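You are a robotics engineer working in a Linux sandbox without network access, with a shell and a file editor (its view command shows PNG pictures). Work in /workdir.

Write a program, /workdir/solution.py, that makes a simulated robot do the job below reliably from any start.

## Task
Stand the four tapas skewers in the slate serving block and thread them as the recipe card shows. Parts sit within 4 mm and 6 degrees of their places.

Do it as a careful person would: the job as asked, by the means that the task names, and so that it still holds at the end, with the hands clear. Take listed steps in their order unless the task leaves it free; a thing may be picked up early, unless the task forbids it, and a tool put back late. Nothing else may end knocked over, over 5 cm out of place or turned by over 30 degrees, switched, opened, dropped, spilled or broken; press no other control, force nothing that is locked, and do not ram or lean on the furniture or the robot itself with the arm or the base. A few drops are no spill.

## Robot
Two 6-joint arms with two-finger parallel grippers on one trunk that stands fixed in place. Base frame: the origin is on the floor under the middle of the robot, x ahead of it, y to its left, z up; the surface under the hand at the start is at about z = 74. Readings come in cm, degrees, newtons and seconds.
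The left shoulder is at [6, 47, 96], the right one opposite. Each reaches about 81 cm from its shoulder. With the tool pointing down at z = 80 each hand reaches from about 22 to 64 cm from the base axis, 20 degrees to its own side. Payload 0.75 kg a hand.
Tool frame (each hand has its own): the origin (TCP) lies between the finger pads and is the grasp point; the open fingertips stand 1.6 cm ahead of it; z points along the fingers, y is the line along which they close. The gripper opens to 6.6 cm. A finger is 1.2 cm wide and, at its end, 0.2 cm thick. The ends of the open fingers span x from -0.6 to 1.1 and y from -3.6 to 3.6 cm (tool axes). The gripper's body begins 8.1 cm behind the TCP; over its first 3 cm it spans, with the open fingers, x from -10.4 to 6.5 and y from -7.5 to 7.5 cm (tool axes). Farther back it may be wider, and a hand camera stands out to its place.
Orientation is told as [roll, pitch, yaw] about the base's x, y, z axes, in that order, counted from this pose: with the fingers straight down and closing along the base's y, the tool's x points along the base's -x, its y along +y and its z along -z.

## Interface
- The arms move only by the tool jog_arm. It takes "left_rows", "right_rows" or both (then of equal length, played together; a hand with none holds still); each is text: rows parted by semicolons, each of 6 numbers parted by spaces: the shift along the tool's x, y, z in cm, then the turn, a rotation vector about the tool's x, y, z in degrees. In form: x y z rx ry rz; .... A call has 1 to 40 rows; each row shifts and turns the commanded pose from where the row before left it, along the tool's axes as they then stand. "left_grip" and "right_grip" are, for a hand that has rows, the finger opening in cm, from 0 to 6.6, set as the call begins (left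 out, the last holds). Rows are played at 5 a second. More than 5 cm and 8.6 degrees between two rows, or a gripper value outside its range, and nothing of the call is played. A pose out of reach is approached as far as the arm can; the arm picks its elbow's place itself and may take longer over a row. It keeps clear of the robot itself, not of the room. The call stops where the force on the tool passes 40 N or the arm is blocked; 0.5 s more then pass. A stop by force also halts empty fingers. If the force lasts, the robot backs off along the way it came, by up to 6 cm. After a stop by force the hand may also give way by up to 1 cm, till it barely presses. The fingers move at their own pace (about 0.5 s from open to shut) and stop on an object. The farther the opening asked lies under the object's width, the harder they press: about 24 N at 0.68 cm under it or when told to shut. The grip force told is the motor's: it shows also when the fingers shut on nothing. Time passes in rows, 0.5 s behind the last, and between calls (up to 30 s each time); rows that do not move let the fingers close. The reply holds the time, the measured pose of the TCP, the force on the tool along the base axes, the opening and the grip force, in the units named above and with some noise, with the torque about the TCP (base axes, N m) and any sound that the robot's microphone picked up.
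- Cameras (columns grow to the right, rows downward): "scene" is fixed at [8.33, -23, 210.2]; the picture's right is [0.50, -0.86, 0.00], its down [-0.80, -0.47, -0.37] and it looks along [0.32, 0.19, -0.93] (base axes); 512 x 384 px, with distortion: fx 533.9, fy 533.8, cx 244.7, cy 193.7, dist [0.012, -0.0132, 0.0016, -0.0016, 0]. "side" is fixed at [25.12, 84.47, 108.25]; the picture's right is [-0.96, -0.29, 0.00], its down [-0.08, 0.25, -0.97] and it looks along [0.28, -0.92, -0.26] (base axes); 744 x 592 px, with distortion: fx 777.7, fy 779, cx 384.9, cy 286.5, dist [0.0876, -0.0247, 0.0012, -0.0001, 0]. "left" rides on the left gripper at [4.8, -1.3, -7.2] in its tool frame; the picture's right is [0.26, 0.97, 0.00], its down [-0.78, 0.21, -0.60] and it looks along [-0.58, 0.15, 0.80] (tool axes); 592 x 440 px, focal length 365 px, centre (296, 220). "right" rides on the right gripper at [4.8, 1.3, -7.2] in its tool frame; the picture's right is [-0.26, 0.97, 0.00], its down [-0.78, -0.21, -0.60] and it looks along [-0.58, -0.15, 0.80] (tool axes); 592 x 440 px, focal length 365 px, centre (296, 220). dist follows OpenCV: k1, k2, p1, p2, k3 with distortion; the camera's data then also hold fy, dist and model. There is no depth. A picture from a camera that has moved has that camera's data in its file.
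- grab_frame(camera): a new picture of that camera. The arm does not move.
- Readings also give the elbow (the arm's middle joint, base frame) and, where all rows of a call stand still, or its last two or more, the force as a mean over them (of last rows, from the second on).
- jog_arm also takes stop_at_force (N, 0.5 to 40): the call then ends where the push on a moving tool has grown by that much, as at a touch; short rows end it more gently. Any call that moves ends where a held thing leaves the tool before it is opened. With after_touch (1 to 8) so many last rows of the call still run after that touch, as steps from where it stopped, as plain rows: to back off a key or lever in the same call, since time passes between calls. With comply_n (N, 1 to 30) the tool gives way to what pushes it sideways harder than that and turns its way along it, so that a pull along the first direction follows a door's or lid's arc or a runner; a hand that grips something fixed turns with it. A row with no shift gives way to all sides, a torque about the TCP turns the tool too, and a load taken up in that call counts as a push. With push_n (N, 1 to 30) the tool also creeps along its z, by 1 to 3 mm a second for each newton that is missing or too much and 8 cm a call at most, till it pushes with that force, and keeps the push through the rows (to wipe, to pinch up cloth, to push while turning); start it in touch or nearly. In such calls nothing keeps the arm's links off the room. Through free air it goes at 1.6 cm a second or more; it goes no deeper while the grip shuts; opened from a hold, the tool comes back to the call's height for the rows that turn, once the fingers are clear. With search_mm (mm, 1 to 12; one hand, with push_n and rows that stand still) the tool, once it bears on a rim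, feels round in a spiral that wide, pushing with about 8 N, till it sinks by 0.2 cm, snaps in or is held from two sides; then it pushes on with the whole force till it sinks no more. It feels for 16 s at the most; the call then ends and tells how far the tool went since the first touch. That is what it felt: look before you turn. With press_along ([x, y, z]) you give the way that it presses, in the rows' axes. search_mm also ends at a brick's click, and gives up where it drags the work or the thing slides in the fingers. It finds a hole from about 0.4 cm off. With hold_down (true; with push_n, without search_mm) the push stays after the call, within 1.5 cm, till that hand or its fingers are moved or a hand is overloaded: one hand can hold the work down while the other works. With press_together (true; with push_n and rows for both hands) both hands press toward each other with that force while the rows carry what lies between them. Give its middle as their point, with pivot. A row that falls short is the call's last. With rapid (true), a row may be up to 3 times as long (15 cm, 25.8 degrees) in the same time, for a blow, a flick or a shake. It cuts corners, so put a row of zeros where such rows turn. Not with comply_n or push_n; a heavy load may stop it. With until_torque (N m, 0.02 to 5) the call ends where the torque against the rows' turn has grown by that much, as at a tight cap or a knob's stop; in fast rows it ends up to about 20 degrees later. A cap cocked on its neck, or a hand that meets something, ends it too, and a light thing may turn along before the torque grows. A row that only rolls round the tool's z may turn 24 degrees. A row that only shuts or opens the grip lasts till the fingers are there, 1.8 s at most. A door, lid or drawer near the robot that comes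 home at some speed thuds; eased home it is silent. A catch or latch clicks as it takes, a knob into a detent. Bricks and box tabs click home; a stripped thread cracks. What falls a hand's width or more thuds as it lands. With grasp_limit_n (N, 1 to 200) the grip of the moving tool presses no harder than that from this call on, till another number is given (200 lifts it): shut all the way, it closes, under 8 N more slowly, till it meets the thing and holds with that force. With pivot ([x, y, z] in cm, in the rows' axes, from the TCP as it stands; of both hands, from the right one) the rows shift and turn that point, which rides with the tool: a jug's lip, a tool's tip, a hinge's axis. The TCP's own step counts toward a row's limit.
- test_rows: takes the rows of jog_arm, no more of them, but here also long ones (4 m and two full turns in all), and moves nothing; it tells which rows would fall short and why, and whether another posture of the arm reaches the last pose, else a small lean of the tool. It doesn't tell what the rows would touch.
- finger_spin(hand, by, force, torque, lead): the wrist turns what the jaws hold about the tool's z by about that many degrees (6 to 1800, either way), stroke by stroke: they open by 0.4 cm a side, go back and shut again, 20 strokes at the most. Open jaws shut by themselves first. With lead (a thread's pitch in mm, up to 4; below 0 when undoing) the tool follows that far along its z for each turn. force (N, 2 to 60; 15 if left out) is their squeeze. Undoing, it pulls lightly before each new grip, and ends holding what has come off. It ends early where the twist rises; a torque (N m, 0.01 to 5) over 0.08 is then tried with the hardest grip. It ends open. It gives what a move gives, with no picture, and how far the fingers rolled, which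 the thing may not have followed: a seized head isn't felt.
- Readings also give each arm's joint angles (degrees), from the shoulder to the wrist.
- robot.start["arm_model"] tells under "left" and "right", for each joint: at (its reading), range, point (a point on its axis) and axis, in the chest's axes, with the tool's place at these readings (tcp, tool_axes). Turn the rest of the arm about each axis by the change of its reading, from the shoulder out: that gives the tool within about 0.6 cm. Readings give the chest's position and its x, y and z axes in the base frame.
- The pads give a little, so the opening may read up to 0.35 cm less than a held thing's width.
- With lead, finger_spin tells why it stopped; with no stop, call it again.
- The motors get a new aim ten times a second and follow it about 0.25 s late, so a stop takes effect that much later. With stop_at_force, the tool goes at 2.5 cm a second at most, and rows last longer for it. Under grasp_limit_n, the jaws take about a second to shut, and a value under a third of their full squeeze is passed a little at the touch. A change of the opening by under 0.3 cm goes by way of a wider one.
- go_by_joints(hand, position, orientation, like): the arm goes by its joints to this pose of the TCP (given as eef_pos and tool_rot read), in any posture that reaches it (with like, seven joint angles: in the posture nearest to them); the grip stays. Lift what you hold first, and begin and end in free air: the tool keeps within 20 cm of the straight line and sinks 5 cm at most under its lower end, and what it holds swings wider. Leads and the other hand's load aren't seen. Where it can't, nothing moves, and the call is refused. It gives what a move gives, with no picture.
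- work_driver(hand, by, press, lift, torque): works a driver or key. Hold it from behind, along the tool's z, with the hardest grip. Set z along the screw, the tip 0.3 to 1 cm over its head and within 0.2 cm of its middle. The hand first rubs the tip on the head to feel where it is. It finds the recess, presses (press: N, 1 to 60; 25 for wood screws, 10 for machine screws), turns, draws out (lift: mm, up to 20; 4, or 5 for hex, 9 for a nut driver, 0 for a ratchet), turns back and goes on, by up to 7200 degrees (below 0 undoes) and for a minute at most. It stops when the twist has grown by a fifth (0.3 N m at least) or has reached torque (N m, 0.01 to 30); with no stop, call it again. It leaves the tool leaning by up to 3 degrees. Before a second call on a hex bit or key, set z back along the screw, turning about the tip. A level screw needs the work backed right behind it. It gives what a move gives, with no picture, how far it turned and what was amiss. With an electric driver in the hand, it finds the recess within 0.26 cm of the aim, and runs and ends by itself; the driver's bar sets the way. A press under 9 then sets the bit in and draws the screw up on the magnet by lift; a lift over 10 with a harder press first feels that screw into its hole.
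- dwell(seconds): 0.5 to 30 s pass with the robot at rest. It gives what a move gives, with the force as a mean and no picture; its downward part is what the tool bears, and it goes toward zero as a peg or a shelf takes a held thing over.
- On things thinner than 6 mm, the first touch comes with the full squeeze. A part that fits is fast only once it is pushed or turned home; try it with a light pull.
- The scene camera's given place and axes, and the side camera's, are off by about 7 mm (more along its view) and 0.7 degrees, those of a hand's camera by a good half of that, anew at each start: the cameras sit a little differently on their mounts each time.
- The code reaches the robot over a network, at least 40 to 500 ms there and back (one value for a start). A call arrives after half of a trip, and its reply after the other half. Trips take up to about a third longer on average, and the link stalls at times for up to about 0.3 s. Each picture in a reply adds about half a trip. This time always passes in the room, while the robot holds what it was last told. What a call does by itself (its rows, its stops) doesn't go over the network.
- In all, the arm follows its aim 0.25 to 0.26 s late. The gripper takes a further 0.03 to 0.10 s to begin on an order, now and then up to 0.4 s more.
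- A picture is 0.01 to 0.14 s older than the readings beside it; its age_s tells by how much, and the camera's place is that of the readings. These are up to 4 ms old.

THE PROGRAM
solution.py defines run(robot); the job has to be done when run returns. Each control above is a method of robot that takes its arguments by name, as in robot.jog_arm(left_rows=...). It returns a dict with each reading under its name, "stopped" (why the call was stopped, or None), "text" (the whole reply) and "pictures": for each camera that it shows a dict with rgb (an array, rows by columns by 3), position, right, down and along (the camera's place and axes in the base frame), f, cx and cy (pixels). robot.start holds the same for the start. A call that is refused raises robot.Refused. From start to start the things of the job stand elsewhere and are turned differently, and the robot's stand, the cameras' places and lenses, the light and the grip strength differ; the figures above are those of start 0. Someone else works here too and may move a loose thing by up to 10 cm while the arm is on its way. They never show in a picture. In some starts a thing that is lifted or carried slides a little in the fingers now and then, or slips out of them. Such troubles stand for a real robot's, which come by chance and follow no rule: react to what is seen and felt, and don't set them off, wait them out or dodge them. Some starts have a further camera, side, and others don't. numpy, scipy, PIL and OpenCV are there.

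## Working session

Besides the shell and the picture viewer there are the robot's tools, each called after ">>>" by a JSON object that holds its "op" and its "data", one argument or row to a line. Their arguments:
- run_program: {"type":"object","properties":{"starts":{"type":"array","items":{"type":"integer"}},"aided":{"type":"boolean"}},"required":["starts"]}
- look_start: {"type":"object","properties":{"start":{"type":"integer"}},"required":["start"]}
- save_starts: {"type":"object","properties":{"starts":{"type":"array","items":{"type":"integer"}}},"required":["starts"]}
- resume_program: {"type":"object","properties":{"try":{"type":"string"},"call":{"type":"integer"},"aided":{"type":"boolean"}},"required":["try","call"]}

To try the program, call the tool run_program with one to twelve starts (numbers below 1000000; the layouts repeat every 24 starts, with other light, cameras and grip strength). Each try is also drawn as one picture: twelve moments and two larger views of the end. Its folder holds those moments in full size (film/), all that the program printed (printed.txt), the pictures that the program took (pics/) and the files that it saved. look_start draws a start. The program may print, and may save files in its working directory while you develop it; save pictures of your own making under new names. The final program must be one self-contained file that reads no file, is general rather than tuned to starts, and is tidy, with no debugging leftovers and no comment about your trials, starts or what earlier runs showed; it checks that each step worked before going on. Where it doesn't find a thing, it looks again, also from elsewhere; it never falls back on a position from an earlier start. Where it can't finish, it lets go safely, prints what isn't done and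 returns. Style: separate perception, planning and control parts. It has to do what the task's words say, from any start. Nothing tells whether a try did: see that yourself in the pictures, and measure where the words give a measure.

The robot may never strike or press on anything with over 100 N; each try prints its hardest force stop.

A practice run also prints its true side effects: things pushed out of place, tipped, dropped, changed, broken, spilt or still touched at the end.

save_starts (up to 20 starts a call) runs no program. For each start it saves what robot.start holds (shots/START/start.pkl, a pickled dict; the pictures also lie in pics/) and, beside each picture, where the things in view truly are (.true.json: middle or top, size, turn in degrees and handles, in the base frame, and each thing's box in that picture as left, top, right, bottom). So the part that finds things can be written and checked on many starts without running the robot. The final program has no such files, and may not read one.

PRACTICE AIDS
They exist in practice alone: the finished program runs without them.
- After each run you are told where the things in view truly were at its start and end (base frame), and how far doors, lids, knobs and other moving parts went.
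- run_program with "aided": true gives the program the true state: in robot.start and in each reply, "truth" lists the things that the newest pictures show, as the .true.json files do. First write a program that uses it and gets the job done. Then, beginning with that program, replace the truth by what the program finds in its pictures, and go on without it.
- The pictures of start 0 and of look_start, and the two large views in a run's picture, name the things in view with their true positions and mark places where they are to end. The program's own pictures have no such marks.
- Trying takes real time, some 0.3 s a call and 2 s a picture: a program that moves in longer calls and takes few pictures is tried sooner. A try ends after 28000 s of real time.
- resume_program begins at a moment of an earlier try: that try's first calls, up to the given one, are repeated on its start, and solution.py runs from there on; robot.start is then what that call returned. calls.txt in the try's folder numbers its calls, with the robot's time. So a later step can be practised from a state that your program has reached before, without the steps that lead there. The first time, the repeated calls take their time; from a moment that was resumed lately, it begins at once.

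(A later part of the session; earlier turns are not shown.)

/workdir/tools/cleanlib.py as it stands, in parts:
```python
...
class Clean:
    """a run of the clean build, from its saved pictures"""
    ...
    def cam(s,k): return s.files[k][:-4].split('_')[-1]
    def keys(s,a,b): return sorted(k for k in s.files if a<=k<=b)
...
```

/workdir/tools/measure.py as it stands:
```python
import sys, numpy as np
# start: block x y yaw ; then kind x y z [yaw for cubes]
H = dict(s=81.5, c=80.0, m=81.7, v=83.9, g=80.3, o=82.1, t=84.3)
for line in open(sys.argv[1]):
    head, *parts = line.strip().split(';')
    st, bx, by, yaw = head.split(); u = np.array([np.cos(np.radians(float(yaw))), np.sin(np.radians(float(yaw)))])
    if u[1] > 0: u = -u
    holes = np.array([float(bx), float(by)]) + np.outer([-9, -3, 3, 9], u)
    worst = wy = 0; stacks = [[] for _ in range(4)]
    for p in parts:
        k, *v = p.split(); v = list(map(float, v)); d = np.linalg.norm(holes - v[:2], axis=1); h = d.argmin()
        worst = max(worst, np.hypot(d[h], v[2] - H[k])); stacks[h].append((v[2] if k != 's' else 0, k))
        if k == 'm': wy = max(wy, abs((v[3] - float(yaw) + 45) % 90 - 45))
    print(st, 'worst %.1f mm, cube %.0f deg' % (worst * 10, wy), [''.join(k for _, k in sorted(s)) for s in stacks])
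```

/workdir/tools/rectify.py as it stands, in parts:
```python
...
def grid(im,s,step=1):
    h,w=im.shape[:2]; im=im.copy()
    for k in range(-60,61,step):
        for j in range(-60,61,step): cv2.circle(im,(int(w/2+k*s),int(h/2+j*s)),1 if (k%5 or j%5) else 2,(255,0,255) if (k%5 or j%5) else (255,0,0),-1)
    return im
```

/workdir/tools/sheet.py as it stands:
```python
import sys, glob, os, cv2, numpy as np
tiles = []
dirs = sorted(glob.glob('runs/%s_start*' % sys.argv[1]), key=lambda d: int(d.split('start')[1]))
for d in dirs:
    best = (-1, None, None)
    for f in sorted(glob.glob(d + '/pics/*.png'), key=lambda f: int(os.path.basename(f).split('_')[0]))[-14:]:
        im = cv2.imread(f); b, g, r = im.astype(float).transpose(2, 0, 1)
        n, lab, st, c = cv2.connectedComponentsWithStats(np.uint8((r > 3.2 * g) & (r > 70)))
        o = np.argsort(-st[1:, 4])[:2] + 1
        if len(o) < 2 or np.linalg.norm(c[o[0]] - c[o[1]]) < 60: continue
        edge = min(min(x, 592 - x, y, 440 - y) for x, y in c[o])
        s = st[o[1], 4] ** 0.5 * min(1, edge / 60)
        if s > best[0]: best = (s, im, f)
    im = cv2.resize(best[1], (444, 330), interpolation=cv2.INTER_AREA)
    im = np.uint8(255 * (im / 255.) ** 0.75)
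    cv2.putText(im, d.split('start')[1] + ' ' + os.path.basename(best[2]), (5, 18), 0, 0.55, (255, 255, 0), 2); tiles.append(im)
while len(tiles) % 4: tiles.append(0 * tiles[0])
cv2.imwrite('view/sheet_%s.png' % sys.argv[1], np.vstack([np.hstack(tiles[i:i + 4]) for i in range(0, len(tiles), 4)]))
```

>>> {"op": "run_program", "data": {
  "starts": [132011,132012,132013,132014,132016,132017,132018,132019,132020,132021,132022,132023]
}}

```text
start 132011: the program ran to its end; ended at 1336 s after 632 calls; force stops 0; side effects: none; picture: runs/038_start132011/film.png
truly, at the start (base frame, cm): slate serving block middle [49.3, -9.6, 75.7], turned -87.0 degrees; tapas skewer middle [45.7, -26.5, 80.9], turned -90.0 degrees; chorizo slice middle [63.2, 7.7, 74.6], turned 117.0 degrees; manchego cube middle [38.9, 6.9, 75.0], turned -18.0 degrees; green olive middle [61.5, -4.8, 75.2], turned -61.0 degrees; tapas skewer middle [49.9, -26.5, 80.9], turned -90.0 degrees; gherkin chunk middle [65.0, -12.8, 74.9], turned 131.0 degrees; pearl onion middle [41.1, -26.7, 74.9], turned -177.0 degrees; cherry tomato middle [38.1, -19.2, 75.2], turned -39.0 degrees; tapas skewer middle [54.1, -26.5, 80.9], turned -90.0 degrees; chorizo slice middle [47.6, 7.3, 74.6], turned -6.0 degrees; manchego cube middle [36.9, 19.3, 75.0], turned 162.0 degrees; green olive middle [50.0, 25.2, 76.4], turned -137.0 degrees; tapas skewer middle [58.3, -26.5, 80.9], turned -90.0 degrees; gherkin chunk middle [49.2, -50.3, 74.9], turned 162.0 degrees; pearl onion middle [46.0, -37.6, 75.1], turned -126.0 degrees
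truly, at the end (base frame, cm): slate serving block middle [49.3, -9.6, 75.7], turned -87.0 degrees; tapas skewer middle [48.8, -0.6, 81.5], turned -105.0 degrees; chorizo slice middle [48.7, -0.5, 80.0], turned 114.0 degrees; manchego cube middle [49.4, -12.7, 81.7], turned -86.0 degrees; green olive middle [49.5, -12.7, 83.9], turned -135.0 degrees; gherkin chunk middle [49.1, -6.6, 80.3], turned 119.0 degrees; pearl onion middle [49.8, -18.5, 82.1], turned -125.0 degrees; cherry tomato middle [49.1, -6.6, 84.3], turned -48.0 degrees; tapas skewer middle [49.5, -12.6, 81.5], turned -85.0 degrees; chorizo slice middle [49.4, -12.6, 80.0], turned -42.0 degrees; manchego cube middle [48.8, -0.6, 81.7], turned 3.0 degrees; green olive middle [48.8, -0.5, 83.9], turned 143.0 degrees; tapas skewer middle [49.1, -6.6, 81.5], turned -174.0 degrees; gherkin chunk middle [49.8, -18.5, 80.3], turned 172.0 degrees; pearl onion middle [49.2, -6.7, 82.1], turned -5.0 degrees; cherry tomato middle [49.8, -18.6, 84.3], turned 33.0 degrees
The skewer did not go straight into place; trying again.
Hole 1: done.
Hole 2: done.
Hole 3: done.
Hole 4: done.

start 132012: the program ran to its end; ended at 1359 s after 716 calls; force stops 0; side effects: none; picture: runs/038_start132012/film.png
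truly, at the start (base frame, cm): slate serving block middle [55.3, 0.3, 75.7], turned -133.0 degrees; tapas skewer middle [46.2, -17.1, 80.9], turned -91.0 degrees; chorizo slice middle [24.1, 23.4, 74.6], turned 49.0 degrees; manchego cube middle [38.1, 12.7, 75.0], turned 111.0 degrees; green olive middle [65.8, 33.9, 75.2], turned 89.0 degrees; tapas skewer middle [50.4, -17.1, 80.9], turned -91.0 degrees; gherkin chunk middle [39.9, -37.0, 74.9], turned -67.0 degrees; pearl onion middle [64.2, -21.6, 74.9], turned -19.0 degrees; cherry tomato middle [36.2, -9.8, 75.2], turned 137.0 degrees; tapas skewer middle [54.6, -17.2, 80.9], turned -91.0 degrees; chorizo slice middle [59.6, 17.0, 74.6], turned 27.0 degrees; manchego cube middle [59.4, 35.4, 76.2], turned 21.0 degrees; green olive middle [64.5, 39.8, 75.2], turned -172.0 degrees; tapas skewer middle [58.8, -17.3, 80.9], turned -91.0 degrees; gherkin chunk middle [46.0, -28.2, 76.1], turned -90.0 degrees; pearl onion middle [67.5, -32.8, 74.9], turned 67.0 degrees
truly, at the end (base frame, cm): slate serving block middle [55.3, 0.3, 75.7], turned -133.0 degrees; tapas skewer middle [49.1, -6.3, 81.5], turned -123.0 degrees; chorizo slice middle [61.4, 6.8, 80.0], turned -105.0 degrees; manchego cube middle [61.3, 6.9, 81.7], turned -133.0 degrees; green olive middle [53.2, -2.0, 83.9], turned 28.0 degrees; tapas skewer middle [61.4, 6.8, 81.5], turned 75.0 degrees; gherkin chunk middle [49.1, -6.3, 80.3], turned 101.0 degrees; pearl onion middle [49.2, -6.2, 82.1], turned -13.0 degrees; cherry tomato middle [57.3, 2.4, 84.3], turned 133.0 degrees; tapas skewer middle [57.3, 2.5, 81.5], turned -137.0 degrees; chorizo slice middle [53.3, -2.0, 80.0], turned -7.0 degrees; manchego cube middle [53.3, -2.0,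 81.7], turned -43.0 degrees; green olive middle [61.5, 6.8, 83.9], turned 113.0 degrees; tapas skewer middle [53.2, -1.9, 81.5], turned -92.0 degrees; gherkin chunk middle [57.4, 2.5, 80.3], turned 140.0 degrees; pearl onion middle [57.4, 2.5, 82.1], turned 46.0 degrees
Setback: the right arm was stopped: stopped in row 13 (right hand): the held thing left the tool; the commanded pose is now the measured one.
Hole 1: done.
Hole 2: done.
Hole 3: done.
Hole 4: done.

start 132013: the program ran to its end; ended at 1232 s after 681 calls; force stops 0; side effects: none; picture: runs/038_start132013/film.png
truly, at the start (base frame, cm): slate serving block middle [50.1, 0.7, 75.7], turned -101.0 degrees; tapas skewer middle [40.0, -16.9, 80.9], turned -96.0 degrees; chorizo slice middle [50.3, 28.7, 75.4], turned -62.0 degrees; manchego cube middle [40.3, 12.0, 75.0], turned 123.0 degrees; green olive middle [65.7, 25.5, 75.2], turned -119.0 degrees; tapas skewer middle [44.2, -17.3, 80.9], turned -96.0 degrees; gherkin chunk middle [65.8, -13.4, 74.9], turned 77.0 degrees; pearl onion middle [59.6, 2.6, 74.9], turned -111.0 degrees; cherry tomato middle [40.4, -25.1, 75.2], turned -178.0 degrees; tapas skewer middle [48.4, -17.7, 80.9], turned -96.0 degrees; chorizo slice middle [42.3, 27.6, 75.8], turned -122.0 degrees; manchego cube middle [45.1, 34.7, 75.0], turned -38.0 degrees; green olive middle [65.7, 17.9, 75.2], turned -150.0 degrees; tapas skewer middle [52.6, -18.2, 80.9], turned -96.0 degrees; gherkin chunk middle [40.0, -0.6, 74.9], turned -32.0 degrees; pearl onion middle [57.0, -43.6, 75.1], turned 34.0 degrees
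truly, at the end (base frame, cm): slate serving block middle [50.1, 0.7, 75.7], turned -101.0 degrees; tapas skewer middle [51.9, 9.6, 81.5], turned -132.0 degrees; chorizo slice middle [49.5, -2.2, 80.0], turned -62.0 degrees; manchego cube middle [51.9, 9.6, 81.7], turned 169.0 degrees; green olive middle [51.8, 9.5, 83.9], turned -121.0 degrees; tapas skewer middle [48.4, -8.1, 81.5], turned -116.0 degrees; gherkin chunk middle [48.3, -8.1, 80.3], turned 53.0 degrees; pearl onion middle [50.7, 3.6, 82.1], turned 118.0 degrees; cherry tomato middle [50.7, 3.7, 84.3], turned 10.0 degrees; tapas skewer middle [50.7, 3.7, 81.5], turned -117.0 degrees; chorizo slice middle [51.8, 9.7, 80.0], turned 169.0 degrees; manchego cube middle [49.5, -2.2, 81.7], turned 78.0 degrees; green olive middle [49.5, -2.1, 83.9], turned -169.0 degrees; tapas skewer middle [49.6, -2.2, 81.5], turned -119.0 degrees; gherkin chunk middle [50.7, 3.7, 80.3], turned -11.0 degrees; pearl onion middle [48.4, -8.1, 82.1], turned -87.0 degrees
Setback: the olive has moved.
Hole 1: done.
Hole 2: done.
Hole 3: done.
Hole 4: done.

start 132014: the program ran to its end; ended at 1294 s after 645 calls; force stops 0; side effects: none; picture: runs/038_start132014/film.png
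truly, at the start (base frame, cm): slate serving block middle [36.3, -18.2, 75.7], turned 90.0 degrees; tapas skewer middle [46.8, -32.5, 80.9], turned -68.0 degrees; chorizo slice middle [49.4, 8.3, 75.4], turned -177.0 degrees; manchego cube middle [67.1, -13.3, 75.0], turned 82.0 degrees; green olive middle [64.1, 16.7, 75.2], turned 126.0 degrees; tapas skewer middle [50.7, -30.9, 80.9], turned -68.0 degrees; gherkin chunk middle [61.9, -21.5, 74.9], turned -22.0 degrees; pearl onion middle [40.9, -55.7, 74.9], turned -8.0 degrees; cherry tomato middle [66.5, -27.9, 75.2], turned -54.0 degrees; tapas skewer middle [54.6, -29.4, 80.9], turned -68.0 degrees; chorizo slice middle [42.0, 4.8, 74.6], turned 68.0 degrees; manchego cube middle [58.9, 2.9, 76.2], turned -84.0 degrees; green olive middle [47.4, 20.6, 75.2], turned -65.0 degrees; tapas skewer middle [58.5, -27.8, 80.9], turned -68.0 degrees; gherkin chunk middle [54.3, -52.8, 76.1], turned -111.0 degrees; pearl onion middle [67.7, -32.9, 74.9], turned 123.0 degrees
truly, at the end (base frame, cm): slate serving block middle [36.3, -18.2, 75.7], turned 90.0 degrees; tapas skewer middle [36.2, -9.3, 81.5], turned -110.0 degrees; chorizo slice middle [36.2, -9.3, 80.0], turned -90.0 degrees; manchego cube middle [36.3, -21.3, 81.7], turned -89.0 degrees; green olive middle [36.3, -9.2, 83.9], turned 95.0 degrees; tapas skewer middle [36.3, -15.2, 81.5], turned -45.0 degrees; gherkin chunk middle [36.4, -27.2, 80.3], turned 25.0 degrees; pearl onion middle [36.4, -27.3, 82.1], turned 43.0 degrees; cherry tomato middle [36.3, -15.2, 84.3], turned -21.0 degrees; tapas skewer middle [36.3, -21.2, 81.5], turned 20.0 degrees; chorizo slice middle [36.3, -21.2, 80.0], turned 19.0 degrees; manchego cube middle [36.1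, -9.3, 81.7], turned -91.0 degrees; green olive middle [36.2, -21.2, 83.9], turned -17.0 degrees; tapas skewer middle [36.3, -27.3, 81.5], turned 43.0 degrees; gherkin chunk middle [36.2, -15.3, 80.3], turned 12.0 degrees; pearl onion middle [36.3, -15.3, 82.1], turned 127.0 degrees
The skewer did not go straight into place; trying again.
The skewer did not go straight into place; trying again.
Hole 1: done.
Hole 2: done.
Hole 3: done.
Hole 4: done.

start 132016: the program ran to its end; ended at 1236 s after 669 calls; force stops 0; side effects: none; picture: runs/038_start132016/film.png
truly, at the start (base frame, cm): slate serving block middle [51.2, -19.1, 75.7], turned -87.0 degrees; tapas skewer middle [44.2, -36.1, 80.9], turned -94.0 degrees; chorizo slice middle [27.9, 10.6, 74.6], turned 91.0 degrees; manchego cube middle [52.8, 20.6, 75.0], turned 67.0 degrees; green olive middle [42.4, -4.6, 75.2], turned 140.0 degrees; tapas skewer middle [48.4, -36.4, 80.9], turned -94.0 degrees; gherkin chunk middle [66.1, -21.8, 74.9], turned 100.0 degrees; pearl onion middle [66.9, -28.1, 74.9], turned -27.0 degrees; cherry tomato middle [55.6, -62.1, 75.2], turned 66.0 degrees; tapas skewer middle [52.6, -36.7, 80.9], turned -94.0 degrees; chorizo slice middle [66.4, -10.4, 74.6], turned -107.0 degrees; manchego cube middle [62.0, -0.7, 75.0], turned 126.0 degrees; green olive middle [48.3, -4.5, 75.0], turned -166.0 degrees; tapas skewer middle [56.8, -36.9, 80.9], turned -94.0 degrees; gherkin chunk middle [32.6, -56.3, 74.9], turned -126.0 degrees; pearl onion middle [37.1, -26.2, 74.9], turned -31.0 degrees
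truly, at the end (base frame, cm): slate serving block middle [51.2, -19.1, 75.7], turned -87.0 degrees; tapas skewer middle [51.3, -22.1, 81.5], turned 132.0 degrees; chorizo slice middle [51.2, -22.1, 80.0], turned 11.0 degrees; manchego cube middle [50.6, -10.1, 81.7], turned 3.0 degrees; green olive middle [51.3, -22.1, 83.9], turned 140.0 degrees; tapas skewer middle [51.7, -28.2, 81.5], turned -104.0 degrees; gherkin chunk middle [51.0, -16.0, 80.3], turned 122.0 degrees; pearl onion middle [51.7, -28.1, 82.1], turned -25.0 degrees; cherry tomato middle [51.0, -16.1, 84.3], turned 138.0 degrees; tapas skewer middle [51.1, -16.1, 81.5], turned -159.0 degrees; chorizo slice middle [50.6, -10.2, 80.0], turned -163.0 degrees; manchego cube middle [51.3, -22.1, 81.7], turned 3.0 degrees; green olive middle [50.7, -10.1, 83.9], turned 121.0 degrees; tapas skewer middle [50.7, -10.2, 81.5], turned -136.0 degrees; gherkin chunk middle [51.7, -28.3, 80.3], turned -171.0 degrees; pearl onion middle [51.1, -16.1, 82.1], turned -8.0 degrees
Hole 1: done.
Hole 2: done.
Hole 3: done.
Hole 4: done.

start 132017: the program ran to its end; ended at 1131 s after 619 calls; force stops 0; side effects: none; picture: runs/038_start132017/film.png
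truly, at the start (base frame, cm): slate serving block middle [37.7, 2.0, 75.7], turned 160.0 degrees; tapas skewer middle [46.3, -14.3, 80.9], turned -104.0 degrees; chorizo slice middle [37.6, 18.8, 74.6], turned -137.0 degrees; manchego cube middle [37.0, 13.1, 75.0], turned 32.0 degrees; green olive middle [45.4, 18.6, 75.2], turned 100.0 degrees; tapas skewer middle [50.3, -15.3, 80.9], turned -104.0 degrees; gherkin chunk middle [64.1, -11.9, 74.9], turned -74.0 degrees; pearl onion middle [59.4, -40.4, 74.9], turned -46.0 degrees; cherry tomato middle [64.3, -18.1, 75.2], turned -15.0 degrees; tapas skewer middle [54.4, -16.3, 80.9], turned -104.0 degrees; chorizo slice middle [56.1, 15.6, 74.6], turned -147.0 degrees; manchego cube middle [59.5, 10.5, 75.0], turned -172.0 degrees; green olive middle [60.4, 40.3, 75.2], turned -164.0 degrees; tapas skewer middle [58.5, -17.3, 80.9], turned -104.0 degrees; gherkin chunk middle [38.1, -11.7, 74.9], turned -58.0 degrees; pearl onion middle [60.0, -6.6, 74.9], turned -130.0 degrees
truly, at the end (base frame, cm): slate serving block middle [37.7, 2.0, 75.7], turned 160.0 degrees; tapas skewer middle [46.1, -1.1, 81.5], turned -114.0 degrees; chorizo slice middle [29.3, 5.1, 80.0], turned -179.0 degrees; manchego cube middle [29.1, 5.1, 81.7], turned -20.0 degrees; green olive middle [29.1, 5.0, 83.9], turned -11.0 degrees; tapas skewer middle [34.8, 3.0, 81.5], turned -126.0 degrees; gherkin chunk middle [46.1, -1.1, 80.3], turned -55.0 degrees; pearl onion middle [34.8, 3.1, 82.1], turned -4.0 degrees; cherry tomato middle [46.1, -1.0, 84.3], turned 23.0 degrees; tapas skewer middle [29.2, 5.1, 81.5], turned -40.0 degrees; chorizo slice middle [40.4, 1.1, 80.0], turned -166.0 degrees; manchego cube middle [40.4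, 1.0, 81.7], turned 161.0 degrees; green olive middle [40.4, 1.0, 83.9], turned 128.0 degrees; tapas skewer middle [40.5, 1.0, 81.5], turned -148.0 degrees; gherkin chunk middle [34.8, 3.0, 80.3], turned -76.0 degrees; pearl onion middle [46.0, -1.2, 82.1], turned -119.0 degrees
Hole 1: done.
Hole 2: done.
Hole 3: done.
Hole 4: done.

start 132018: the program ran to its end; ended at 1238 s after 614 calls; force stops 0; side effects: none; picture: runs/038_start132018/film.png
truly, at the start (base frame, cm): slate serving block middle [40.0, -14.8, 75.7], turned 169.0 degrees; tapas skewer middle [46.6, -26.4, 80.9], turned -89.0 degrees; chorizo slice middle [72.3, 19.4, 74.6], turned -44.0 degrees; manchego cube middle [38.6, 10.3, 75.0], turned 163.0 degrees; green olive middle [46.1, 6.1, 75.2], turned -143.0 degrees; tapas skewer middle [50.8, -26.4, 80.9], turned -89.0 degrees; gherkin chunk middle [40.1, -25.3, 74.9], turned 7.0 degrees; pearl onion middle [51.6, -2.9, 74.9], turned 46.0 degrees; cherry tomato middle [65.6, -46.3, 75.2], turned 121.0 degrees; tapas skewer middle [55.0, -26.3, 80.9], turned -89.0 degrees; chorizo slice middle [65.3, 8.3, 74.6], turned -151.0 degrees; manchego cube middle [40.1, 25.5, 75.0], turned -50.0 degrees; green olive middle [56.2, 31.4, 75.2], turned 13.0 degrees; tapas skewer middle [59.2, -26.3, 80.9], turned -89.0 degrees; gherkin chunk middle [64.2, -36.8, 74.9], turned 161.0 degrees; pearl onion middle [60.3, -15.1, 74.9], turned 93.0 degrees
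truly, at the end (base frame, cm): slate serving block middle [39.9, -14.8, 75.7], turned 169.0 degrees; tapas skewer middle [48.7, -16.5, 81.5], turned -111.0 degrees; chorizo slice middle [42.9, -15.3, 80.0], turned -110.0 degrees; manchego cube middle [42.9, -15.4, 81.7], turned 79.0 degrees; green olive middle [43.0, -15.2, 83.9], turned 168.0 degrees; tapas skewer middle [42.9, -15.3, 81.5], turned -98.0 degrees; gherkin chunk middle [48.6, -16.5, 80.3], turned 15.0 degrees; pearl onion middle [36.9, -14.2, 82.1], turned 76.0 degrees; cherry tomato middle [36.9, -14.1, 84.3], turned -177.0 degrees; tapas skewer middle [37.0, -14.2, 81.5], turned -73.0 degrees; chorizo slice middle [31.1, -13.0, 80.0], turned 119.0 degrees; manchego cube middle [31.2, -13.1, 81.7], turned 169.0 degrees; green olive middle [31.2, -13.1, 83.9], turned -79.0 degrees; tapas skewer middle [31.1, -13.1, 81.5], turned -124.0 degrees; gherkin chunk middle [37.0, -14.1, 80.3], turned -141.0 degrees; pearl onion middle [48.6, -16.5, 82.1], turned 61.0 degrees
Hole 1: done.
Hole 2: done.
Hole 3: done.
Hole 4: done.

start 132019: the program ran to its end; ended at 1359 s after 764 calls; force stops 0; side effects: none; picture: runs/038_start132019/film.png
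truly, at the start (base frame, cm): slate serving block middle [52.0, 3.0, 75.7], turned -90.0 degrees; tapas skewer middle [38.9, -16.2, 80.9], turned -92.0 degrees; chorizo slice middle [68.2, 35.3, 74.6], turned -46.0 degrees; manchego cube middle [44.8, 11.7, 75.0], turned -40.0 degrees; green olive middle [41.7, 34.7, 75.0], turned 109.0 degrees; tapas skewer middle [43.1, -16.3, 80.9], turned -92.0 degrees; gherkin chunk middle [40.6, -1.2, 74.9], turned -163.0 degrees; pearl onion middle [59.3, 2.5, 74.9], turned -14.0 degrees; cherry tomato middle [43.3, -9.0, 75.2], turned 141.0 degrees; tapas skewer middle [47.3, -16.5, 80.9], turned -92.0 degrees; chorizo slice middle [54.3, 40.3, 74.6], turned 41.0 degrees; manchego cube middle [58.2, 26.1, 76.2], turned -55.0 degrees; green olive middle [40.5, 5.5, 75.2], turned 7.0 degrees; tapas skewer middle [51.5, -16.6, 80.9], turned -92.0 degrees; gherkin chunk middle [57.5, -30.4, 76.1], turned 138.0 degrees; pearl onion middle [44.7, -40.0, 74.9], turned -63.0 degrees
truly, at the end (base frame, cm): slate serving block middle [52.0, 3.0, 75.7], turned -90.0 degrees; tapas skewer middle [52.0, 12.0, 81.5], turned -141.0 degrees; chorizo slice middle [52.0, 0.1, 80.0], turned -55.0 degrees; manchego cube middle [52.1, 0.0, 81.7], turned -90.0 degrees; green olive middle [52.1, 0.0, 83.9], turned 145.0 degrees; tapas skewer middle [52.0, -6.0, 81.5], turned 178.0 degrees; gherkin chunk middle [52.1, 5.9, 80.3], turned -127.0 degrees; pearl onion middle [52.1, -6.0, 82.1], turned -134.0 degrees; cherry tomato middle [51.9, 6.0, 84.3], turned 178.0 degrees; tapas skewer middle [52.0, 6.0, 81.5], turned -121.0 degrees; chorizo slice middle [52.1, 11.9, 80.0], turned -18.0 degrees; manchego cube middle [51.9, 11.9, 81.7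], turned 0.0 degrees; green olive middle [52.1, 11.9, 83.9], turned 6.0 degrees; tapas skewer middle [52.0, 0.0, 81.5], turned -141.0 degrees; gherkin chunk middle [52.0, -6.0, 80.3], turned 126.0 degrees; pearl onion middle [52.0, 5.9, 82.1], turned 166.0 degrees
The skewer did not go straight into place; trying again.
The manchego did not go straight into place; trying again.
The manchego did not go straight into place; trying again.
The manchego did not go straight into place; trying again.
The manchego did not go straight into place; trying again.
The manchego did not go straight into place; trying again.
The manchego did not go straight into place; trying again.
Setback: the manchego does not go into its place.
Hole 1: done.
Hole 2: done.
Hole 3: done.
Hole 4: done.

start 132020: the program ran to its end; ended at 1186 s after 624 calls; force stops 0; side effects: none; picture: runs/038_start132020/film.png
truly, at the start (base frame, cm): slate serving block middle [47.5, 0.4, 75.7], turned 13.0 degrees; tapas skewer middle [36.5, -24.5, 80.9], turned -94.0 degrees; chorizo slice middle [46.3, 21.0, 75.8], turned -165.0 degrees; manchego cube middle [40.8, 11.9, 75.0], turned -163.0 degrees; green olive middle [65.4, -9.3, 75.2], turned 34.0 degrees; tapas skewer middle [40.7, -24.8, 80.9], turned -94.0 degrees; gherkin chunk middle [63.4, -30.4, 74.9], turned 143.0 degrees; pearl onion middle [39.6, -35.6, 74.9], turned 175.0 degrees; cherry tomato middle [48.8, -34.0, 76.4], turned 11.0 degrees; tapas skewer middle [44.9, -25.1, 80.9], turned -94.0 degrees; chorizo slice middle [65.1, 10.5, 74.6], turned 38.0 degrees; manchego cube middle [55.6, 31.3, 75.0], turned 38.0 degrees; green olive middle [63.8, 19.1, 76.4], turned -101.0 degrees; tapas skewer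 middle [49.1, -25.4, 80.9], turned -94.0 degrees; gherkin chunk middle [40.6, -10.3, 74.9], turned 151.0 degrees; pearl onion middle [55.6, -19.5, 74.9], turned -116.0 degrees
truly, at the end (base frame, cm): slate serving block middle [47.5, 0.4, 75.7], turned 13.0 degrees; tapas skewer middle [38.8, -1.7, 81.5], turned 3.0 degrees; chorizo slice middle [44.5, -0.3, 80.0], turned 129.0 degrees; manchego cube middle [56.3, 2.6, 81.7], turned -76.0 degrees; green olive middle [56.3, 2.5, 83.9], turned 94.0 degrees; tapas skewer middle [56.3, 2.5, 81.5], turned 35.0 degrees; gherkin chunk middle [50.4, 1.0, 80.3], turned -118.0 degrees; pearl onion middle [38.7, -1.6, 82.1], turned -112.0 degrees; cherry tomato middle [38.8, -1.8, 84.3], turned 38.0 degrees; tapas skewer middle [44.6, -0.3, 81.5], turned -147.0 degrees; chorizo slice middle [56.3, 2.6, 80.0], turned -4.0 degrees; manchego cube middle [44.6, -0.2, 81.7], turned 14.0 degrees; green olive middle [44.6, -0.2, 83.9], turned -98.0 degrees; tapas skewer middle [50.5, 1.1, 81.5], turned -144.0 degrees; gherkin chunk middle [38.7, -1.7, 80.3], turned -157.0 degrees; pearl onion middle [50.4, 1.0, 82.1], turned -136.0 degrees
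Hole 1: done.
Hole 2: done.
Hole 3: done.
Hole 4: done.

start 132021: the program ran to its end; ended at 1240 s after 672 calls; force stops 0; side effects: none; picture: runs/038_start132021/film.png
truly, at the start (base frame, cm): slate serving block middle [35.8, 0.4, 75.7], turned -16.0 degrees; tapas skewer middle [45.2, -20.9, 80.9], turned -92.0 degrees; chorizo slice middle [57.6, 5.4, 74.6], turned 88.0 degrees; manchego cube middle [39.3, 22.9, 76.2], turned 10.0 degrees; green olive middle [44.9, 36.1, 75.2], turned -98.0 degrees; tapas skewer middle [49.4, -21.1, 80.9], turned -92.0 degrees; gherkin chunk middle [38.5, -17.9, 74.9], turned 162.0 degrees; pearl onion middle [42.7, -44.1, 74.9], turned -69.0 degrees; cherry tomato middle [60.8, -13.6, 75.2], turned -88.0 degrees; tapas skewer middle [53.6, -21.2, 80.9], turned -92.0 degrees; chorizo slice middle [57.8, 29.9, 75.5], turned -9.0 degrees; manchego cube middle [49.8, 27.4, 76.2], turned 143.0 degrees; green olive middle [53.6, 24.3, 76.4], turned 85.0 degrees; tapas skewer middle [57.8, -21.4, 80.9], turned -92.0 degrees; gherkin chunk middle [62.3, -44.8, 74.9], turned -169.0 degrees; pearl onion middle [59.0, -25.6, 74.9], turned -77.0 degrees
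truly, at the end (base frame, cm): slate serving block middle [35.8, 0.4, 75.7], turned -16.0 degrees; tapas skewer middle [27.2, 3.0, 81.5], turned -110.0 degrees; chorizo slice middle [27.1, 3.0, 80.0], turned 32.0 degrees; manchego cube middle [27.1, 3.1, 81.7], turned -17.0 degrees; green olive middle [27.2, 3.0, 83.9], turned -165.0 degrees; tapas skewer middle [32.9, 1.3, 81.5], turned -163.0 degrees; gherkin chunk middle [32.9, 1.2, 80.3], turned -93.0 degrees; pearl onion middle [32.9, 1.2, 82.1], turned -85.0 degrees; cherry tomato middle [44.3, -2.2, 84.3], turned -68.0 degrees; tapas skewer middle [38.7, -0.5, 81.5], turned 158.0 degrees; chorizo slice middle [38.7, -0.5, 80.0], turned -154.0 degrees; manchego cube middle [38.7, -0.6, 81.7], turned 73.0 degrees; green olive middle [38.7, -0.6, 83.9], turned 67.0 degrees; tapas skewer middle [44.4, -2.2, 81.5], turned -155.0 degrees; gherkin chunk middle [44.5, -2.1, 80.3], turned -116.0 degrees; pearl onion middle [44.3, -2.3, 82.1], turned -115.0 degrees
The skewer did not go straight into place; trying again.
The onion did not go straight into place; trying again.
Setback: the manchego has moved.
Hole 1: done.
Hole 2: done.
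Hole 3: done.
Hole 4: done.

start 132022: the program ran to its end; ended at 1172 s after 661 calls; force stops 0; side effects: none; picture: runs/038_start132022/film.png
truly, at the start (base frame, cm): slate serving block middle [39.6, 9.5, 75.7], turned -21.0 degrees; tapas skewer middle [48.3, -5.6, 80.9], turned -87.0 degrees; chorizo slice middle [59.7, 9.5, 74.6], turned -134.0 degrees; manchego cube middle [43.4, 20.9, 75.0], turned 53.0 degrees; green olive middle [61.9, 49.2, 75.2], turned -93.0 degrees; tapas skewer middle [52.5, -5.4, 80.9], turned -87.0 degrees; gherkin chunk middle [65.6, 10.5, 74.9], turned -88.0 degrees; pearl onion middle [43.8, -22.0, 76.1], turned 143.0 degrees; cherry tomato middle [48.1, -32.0, 75.2], turned 13.0 degrees; tapas skewer middle [56.7, -5.2, 80.9], turned -87.0 degrees; chorizo slice middle [58.8, 36.9, 75.8], turned -1.0 degrees; manchego cube middle [47.0, 36.1, 75.0], turned 29.0 degrees; green olive middle [36.9, 30.9, 75.2], turned 111.0 degrees; tapas skewer middle [60.9, -4.9, 80.9], turned -87.0 degrees; gherkin chunk middle [40.5, -27.2, 75.2], turned 104.0 degrees; pearl onion middle [36.0, -4.0, 74.9], turned -26.0 degrees
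truly, at the end (base frame, cm): slate serving block middle [39.6, 9.5, 75.7], turned -21.0 degrees; tapas skewer middle [31.2, 12.7, 81.5], turned -69.0 degrees; chorizo slice middle [31.2, 12.7, 80.0], turned -54.0 degrees; manchego cube middle [31.2, 12.8, 81.7], turned 68.0 degrees; green olive middle [31.3, 12.7, 83.9], turned -156.0 degrees; tapas skewer middle [42.4, 8.4, 81.5], turned -142.0 degrees; gherkin chunk middle [36.8, 10.6, 80.3], turned 1.0 degrees; pearl onion middle [36.8, 10.6, 82.1], turned 2.0 degrees; cherry tomato middle [36.9, 10.5, 84.3], turned -109.0 degrees; tapas skewer middle [48.0, 6.2, 81.5], turned -132.0 degrees; chorizo slice middle [42.4, 8.4, 80.0], turned -71.0 degrees; manchego cube middle [42.4, 8.4, 81.7], turned 68.0 degrees; green olive middle [42.4, 8.4, 83.9], turned 110.0 degrees; tapas skewer middle [36.8, 10.6, 81.5], turned -70.0 degrees; gherkin chunk middle [48.0, 6.1, 80.3], turned 160.0 degrees; pearl onion middle [48.1, 6.2, 82.1], turned -28.0 degrees
The gherkin did not go straight into place; trying again.
Hole 1: done.
Hole 2: done.
Hole 3: done.
Hole 4: done.

start 132023: the program ran to its end; ended at 1296 s after 635 calls; force stops 0; side effects: none; picture: runs/038_start132023/film.png
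truly, at the start (base frame, cm): slate serving block middle [50.7, 5.8, 75.7], turned -86.0 degrees; tapas skewer middle [48.7, -13.7, 80.9], turned -108.0 degrees; chorizo slice middle [37.3, 36.7, 74.6], turned -119.0 degrees; manchego cube middle [66.3, 15.3, 75.0], turned 26.0 degrees; green olive middle [63.3, 32.7, 75.2], turned -174.0 degrees; tapas skewer middle [52.7, -15.0, 80.9], turned -108.0 degrees; gherkin chunk middle [50.2, -34.7, 76.1], turned -143.0 degrees; pearl onion middle [66.5, -16.5, 74.9], turned 105.0 degrees; cherry tomato middle [45.8, -21.3, 75.4], turned 164.0 degrees; tapas skewer middle [56.7, -16.3, 80.9], turned -108.0 degrees; chorizo slice middle [60.5, 14.4, 74.6], turned 122.0 degrees; manchego cube middle [36.2, 4.3, 75.0], turned -128.0 degrees; green olive middle [41.6, 4.4, 75.2], turned 39.0 degrees; tapas skewer middle [60.7, -17.5, 80.9], turned -108.0 degrees; gherkin chunk middle [37.5, -6.4, 74.9], turned 24.0 degrees; pearl onion middle [44.5, -28.4, 76.1], turned -155.0 degrees
truly, at the end (base frame, cm): slate serving block middle [50.7, 5.8, 75.7], turned -86.0 degrees; tapas skewer middle [50.1, 14.8, 81.5], turned -166.0 degrees; chorizo slice middle [50.1, 14.8, 80.0], turned -168.0 degrees; manchego cube middle [50.8, 2.8, 81.7], turned 92.0 degrees; green olive middle [50.1, 14.7, 83.9], turned 121.0 degrees; tapas skewer middle [50.9, 2.7, 81.5], turned -161.0 degrees; gherkin chunk middle [51.3, -3.3, 80.3], turned -157.0 degrees; pearl onion middle [50.5, 8.9, 82.1], turned 140.0 degrees; cherry tomato middle [51.3, -3.3, 84.3], turned -147.0 degrees; tapas skewer middle [50.5, 8.8, 81.5], turned -136.0 degrees; chorizo slice middle [50.9, 2.8, 80.0], turned 175.0 degrees; manchego cube middle [50.0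, 14.9, 81.7], turned -177.0 degrees; green olive middle [51.0, 2.8, 83.9], turned 30.0 degrees; tapas skewer middle [51.3, -3.2, 81.5], turned -97.0 degrees; gherkin chunk middle [50.5, 8.8, 80.3], turned 65.0 degrees; pearl onion middle [51.2, -3.2, 82.1], turned 157.0 degrees
The gherkin did not go straight into place; trying again.
The olive did not go straight into place; trying again.
Hole 1: done.
Hole 2: done.
Hole 3: done.
Hole 4: done.
```

```bash
cd /workdir; cat > tools/end038.txt <<'E'
132011 49.3 -9.6 -87;s 48.8 -0.6 81.5;c 48.7 -0.5 80;m 49.4 -12.7 81.7 -86;v 49.5 -12.7 83.9;g 49.1 -6.6 80.3;o 49.8 -18.5 82.1;t 49.1 -6.6 84.3;s 49.5 -12.6 81.5;c 49.4 -12.6 80;m 48.8 -0.6 81.7 3;v 48.8 -0.5 83.9;s 49.1 -6.6 81.5;g 49.8 -18.5 80.3;o 49.2 -6.7 82.1;t 49.8 -18.6 84.3
132012 55.3 0.3 -133;s 49.1 -6.3 81.5;c 61.4 6.8 80;m 61.3 6.9 81.7 -133;v 53.2 -2.0 83.9;s 61.4 6.8 81.5;g 49.1 -6.3 80.3;o 49.2 -6.2 82.1;t 57.3 2.4 84.3;s 57.3 2.5 81.5;c 53.3 -2.0 80;m 53.3 -2.0 81.7 -43;v 61.5 6.8 83.9;s 53.2 -1.9 81.5;g 57.4 2.5 80.3;o 57.4 2.5 82.1
132013 50.1 0.7 -101;s 51.9 9.6 81.5;c 49.5 -2.2 80;m 51.9 9.6 81.7 169;v 51.8 9.5 83.9;s 48.4 -8.1 81.5;g 48.3 -8.1 80.3;o 50.7 3.6 82.1;t 50.7 3.7 84.3;s 50.7 3.7 81.5;c 51.8 9.7 80;m 49.5 -2.2 81.7 78;v 49.5 -2.1 83.9;s 49.6 -2.2 81.5;g 50.7 3.7 80.3;o 48.4 -8.1 82.1
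132014 36.3 -18.2 90;s 36.2 -9.3 81.5;c 36.2 -9.3 80;m 36.3 -21.3 81.7 -89;v 36.3 -9.2 83.9;s 36.3 -15.2 81.5;g 36.4 -27.2 80.3;o 36.4 -27.3 82.1;t 36.3 -15.2 84.3;s 36.3 -21.2 81.5;c 36.3 -21.2 80;m 36.1 -9.3 81.7 -91;v 36.2 -21.2 83.9;s 36.3 -27.3 81.5;g 36.2 -15.3 80.3;o 36.3 -15.3 82.1
132016 51.2 -19.1 -87;s 51.3 -22.1 81.5;c 51.2 -22.1 80;m 50.6 -10.1 81.7 3;v 51.3 -22.1 83.9;s 51.7 -28.2 81.5;g 51.0 -16.0 80.3;o 51.7 -28.1 82.1;t 51.0 -16.1 84.3;s 51.1 -16.1 81.5;c 50.6 -10.2 80;m 51.3 -22.1 81.7 3;v 50.7 -10.1 83.9;s 50.7 -10.2 81.5;g 51.7 -28.3 80.3;o 51.1 -16.1 82.1
132017 37.7 2.0 160;s 46.1 -1.1 81.5;c 29.3 5.1 80;m 29.1 5.1 81.7 -20;v 29.1 5.0 83.9;s 34.8 3.0 81.5;g 46.1 -1.1 80.3;o 34.8 3.1 82.1;t 46.1 -1.0 84.3;s 29.2 5.1 81.5;c 40.4 1.1 80;m 40.4 1.0 81.7 161;v 40.4 1.0 83.9;s 40.5 1.0 81.5;g 34.8 3.0 80.3;o 46.0 -1.2 82.1
132018 39.9 -14.8 169;s 48.7 -16.5 81.5;c 42.9 -15.3 80;m 42.9 -15.4 81.7 79;v 43.0 -15.2 83.9;s 42.9 -15.3 81.5;g 48.6 -16.5 80.3;o 36.9 -14.2 82.1;t 36.9 -14.1 84.3;s 37.0 -14.2 81.5;c 31.1 -13.0 80;m 31.2 -13.1 81.7 169;v 31.2 -13.1 83.9;s 31.1 -13.1 81.5;g 37.0 -14.1 80.3;o 48.6 -16.5 82.1
132019 52.0 3.0 -90;s 52.0 12.0 81.5;c 52.0 0.1 80;m 52.1 0.0 81.7 -90;v 52.1 0.0 83.9;s 52.0 -6.0 81.5;g 52.1 5.9 80.3;o 52.1 -6.0 82.1;t 51.9 6.0 84.3;s 52.0 6.0 81.5;c 52.1 11.9 80;m 51.9 11.9 81.7 0;v 52.1 11.9 83.9;s 52.0 0.0 81.5;g 52.0 -6.0 80.3;o 52.0 5.9 82.1
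132020 47.5 0.4 13;s 38.8 -1.7 81.5;c 44.5 -0.3 80;m 56.3 2.6 81.7 -76;v 56.3 2.5 83.9;s 56.3 2.5 81.5;g 50.4 1.0 80.3;o 38.7 -1.6 82.1;t 38.8 -1.8 84.3;s 44.6 -0.3 81.5;c 56.3 2.6 80;m 44.6 -0.2 81.7 14;v 44.6 -0.2 83.9;s 50.5 1.1 81.5;g 38.7 -1.7 80.3;o 50.4 1.0 82.1
132021 35.8 0.4 -16;s 27.2 3.0 81.5;c 27.1 3.0 80;m 27.1 3.1 81.7 -17;v 27.2 3.0 83.9;s 32.9 1.3 81.5;g 32.9 1.2 80.3;o 32.9 1.2 82.1;t 44.3 -2.2 84.3;s 38.7 -0.5 81.5;c 38.7 -0.5 80;m 38.7 -0.6 81.7 73;v 38.7 -0.6 83.9;s 44.4 -2.2 81.5;g 44.5 -2.1 80.3;o 44.3 -2.3 82.1
132022 39.6 9.5 -21;s 31.2 12.7 81.5;c 31.2 12.7 80;m 31.2 12.8 81.7 68;v 31.3 12.7 83.9;s 42.4 8.4 81.5;g 36.8 10.6 80.3;o 36.8 10.6 82.1;t 36.9 10.5 84.3;s 48.0 6.2 81.5;c 42.4 8.4 80;m 42.4 8.4 81.7 68;v 42.4 8.4 83.9;s 36.8 10.6 81.5;g 48.0 6.1 80.3;o 48.1 6.2 82.1
132023 50.7 5.8 -86;s 50.1 14.8 81.5;c 50.1 14.8 80;m 50.8 2.8 81.7 92;v 50.1 14.7 83.9;s 50.9 2.7 81.5;g 51.3 -3.3 80.3;o 50.5 8.9 82.1;t 51.3 -3.3 84.3;s 50.5 8.8 81.5;c 50.9 2.8 80;m 50.0 14.9 81.7 -177;v 51.0 2.8 83.9;s 51.3 -3.2 81.5;g 50.5 8.8 80.3;o 51.2 -3.2 82.1
E
python3 tools/measure.py tools/end038.txt; python3 tools/sheet.py 038; cp -r src keep/src_038
```

```text
132011 worst 1.7 mm, cube 1 deg ['scmv', 'sgot', 'scmv', 'got']
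132012 worst 1.4 mm, cube 0 deg ['scmv', 'sgot', 'scmv', 'sgo']
132013 worst 1.7 mm, cube 1 deg ['scmv', 'sgot', 'scmv', 'sgo']
132014 worst 2.2 mm, cube 1 deg ['scmv', 'sgot', 'scmv', 'sgo']
132016 worst 2.1 mm, cube 0 deg ['scmv', 'sgot', 'scmv', 'sgo']
132017 worst 2.0 mm, cube 1 deg ['scmv', 'sgo', 'scmv', 'sgot']
132018 worst 2.3 mm, cube 0 deg ['scmv', 'sgot', 'scmv', 'sgo']
132019 worst 1.4 mm, cube 0 deg ['scmv', 'sgot', 'scmv', 'sgo']
132020 worst 1.9 mm, cube 1 deg ['scmv', 'sgo', 'scmv', 'sgot']
132021 worst 2.7 mm, cube 1 deg ['scmv', 'sgo', 'scmv', 'sgot']
132022 worst 1.7 mm, cube 1 deg ['scmv', 'sgot', 'scmv', 'sgo']
132023 worst 1.4 mm, cube 2 deg ['scmv', 'sgo', 'scmv', 'sgot']
```

View /workdir/view/sheet_038.png

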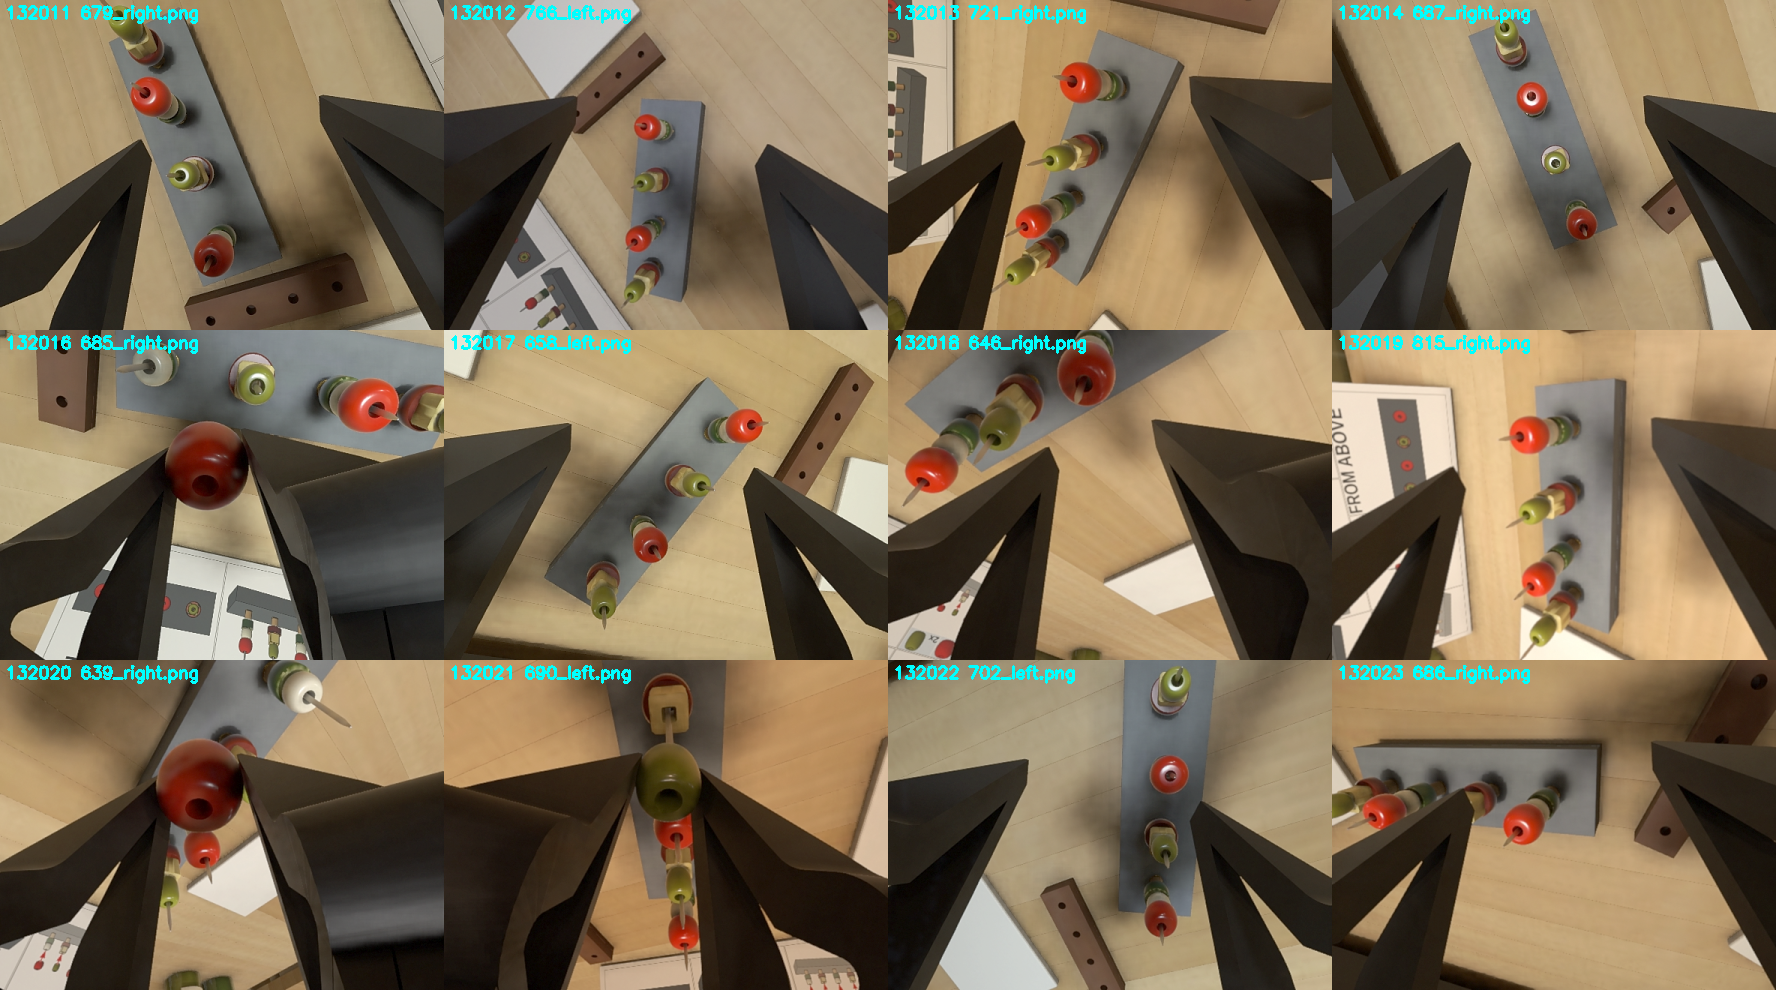

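```bash
cd /workdir; cat > tools/_b.py <<'E'
from cleanlib import *
ims=[]
for s in (132016,132020,132021):
    R=Clean(f'038_start{s}',132005); K=R.keys(0,9999)
    for k in K[-4:]:
        im=cv2.resize(cv2.imread(R.files[k]),(400,297),interpolation=cv2.INTER_AREA); cv2.putText(im,f'{s} {k}',(4,16),0,.6,(0,255,255),2); ims.append(im)
grid(ims,'last',4)
R=Clean('038_start132019',132005)
# pictures with a cube between the fingers
for k in R.keys(300,800):
    im=cv2.imread(R.files[k]); print(k,R.cam(k)[0],end='; ')
E
./py tools/_b.py
```

```text
302 l; 310 l; 314 r; 316 r; 318 r; 320 r; 324 r; 326 r; 328 r; 330 r; 337 r; 346 r; 350 l; 352 l; 354 l; 356 l; 360 l; 362 l; 364 l; 366 l; 376 l; 384 l; 386 l; 388 l; 390 l; 392 l; 396 l; 399 l; 401 l; 403 l; 414 l; 422 l; 426 r; 428 r; 430 r; 432 r; 436 r; 438 r; 440 r; 442 r; 450 r; 459 r; 461 r; 463 r; 465 r; 467 r; 471 r; 475 r; 477 r; 479 r; 483 r; 490 r; 494 l; 497 l; 499 l; 501 l; 505 l; 507 l; 509 l; 511 l; 522 l; 524 l; 526 l; 537 l; 539 l; 541 l; 552 l; 554 l; 556 l; 568 l; 570 l; 572 l; 582 l; 584 l; 586 l; 604 l; 606 l; 609 r; 613 l; 615 l; 617 l; 623 l; 631 l; 633 l; 635 l; 637 l; 639 l; 643 l; 645 l; 647 l; 649 l; 661 l; 669 l; 671 l; 673 l; 675 l; 677 l; 681 l; 683 l; 685 l; 687 l; 697 l; 704 l; 707 r; 709 r; 711 r; 713 r; 717 r; 719 r; 721 r; 723 r; 727 r; 733 r; 737 l; 739 l; 741 l; 743 l; 747 l; 749 l; 751 l; 753 l; 759 l; 765 l; 767 l; 769 l; 771 l; 773 l; 777 l; 780 l; 782 l; 784 l; 793 l; 799 l; 
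```

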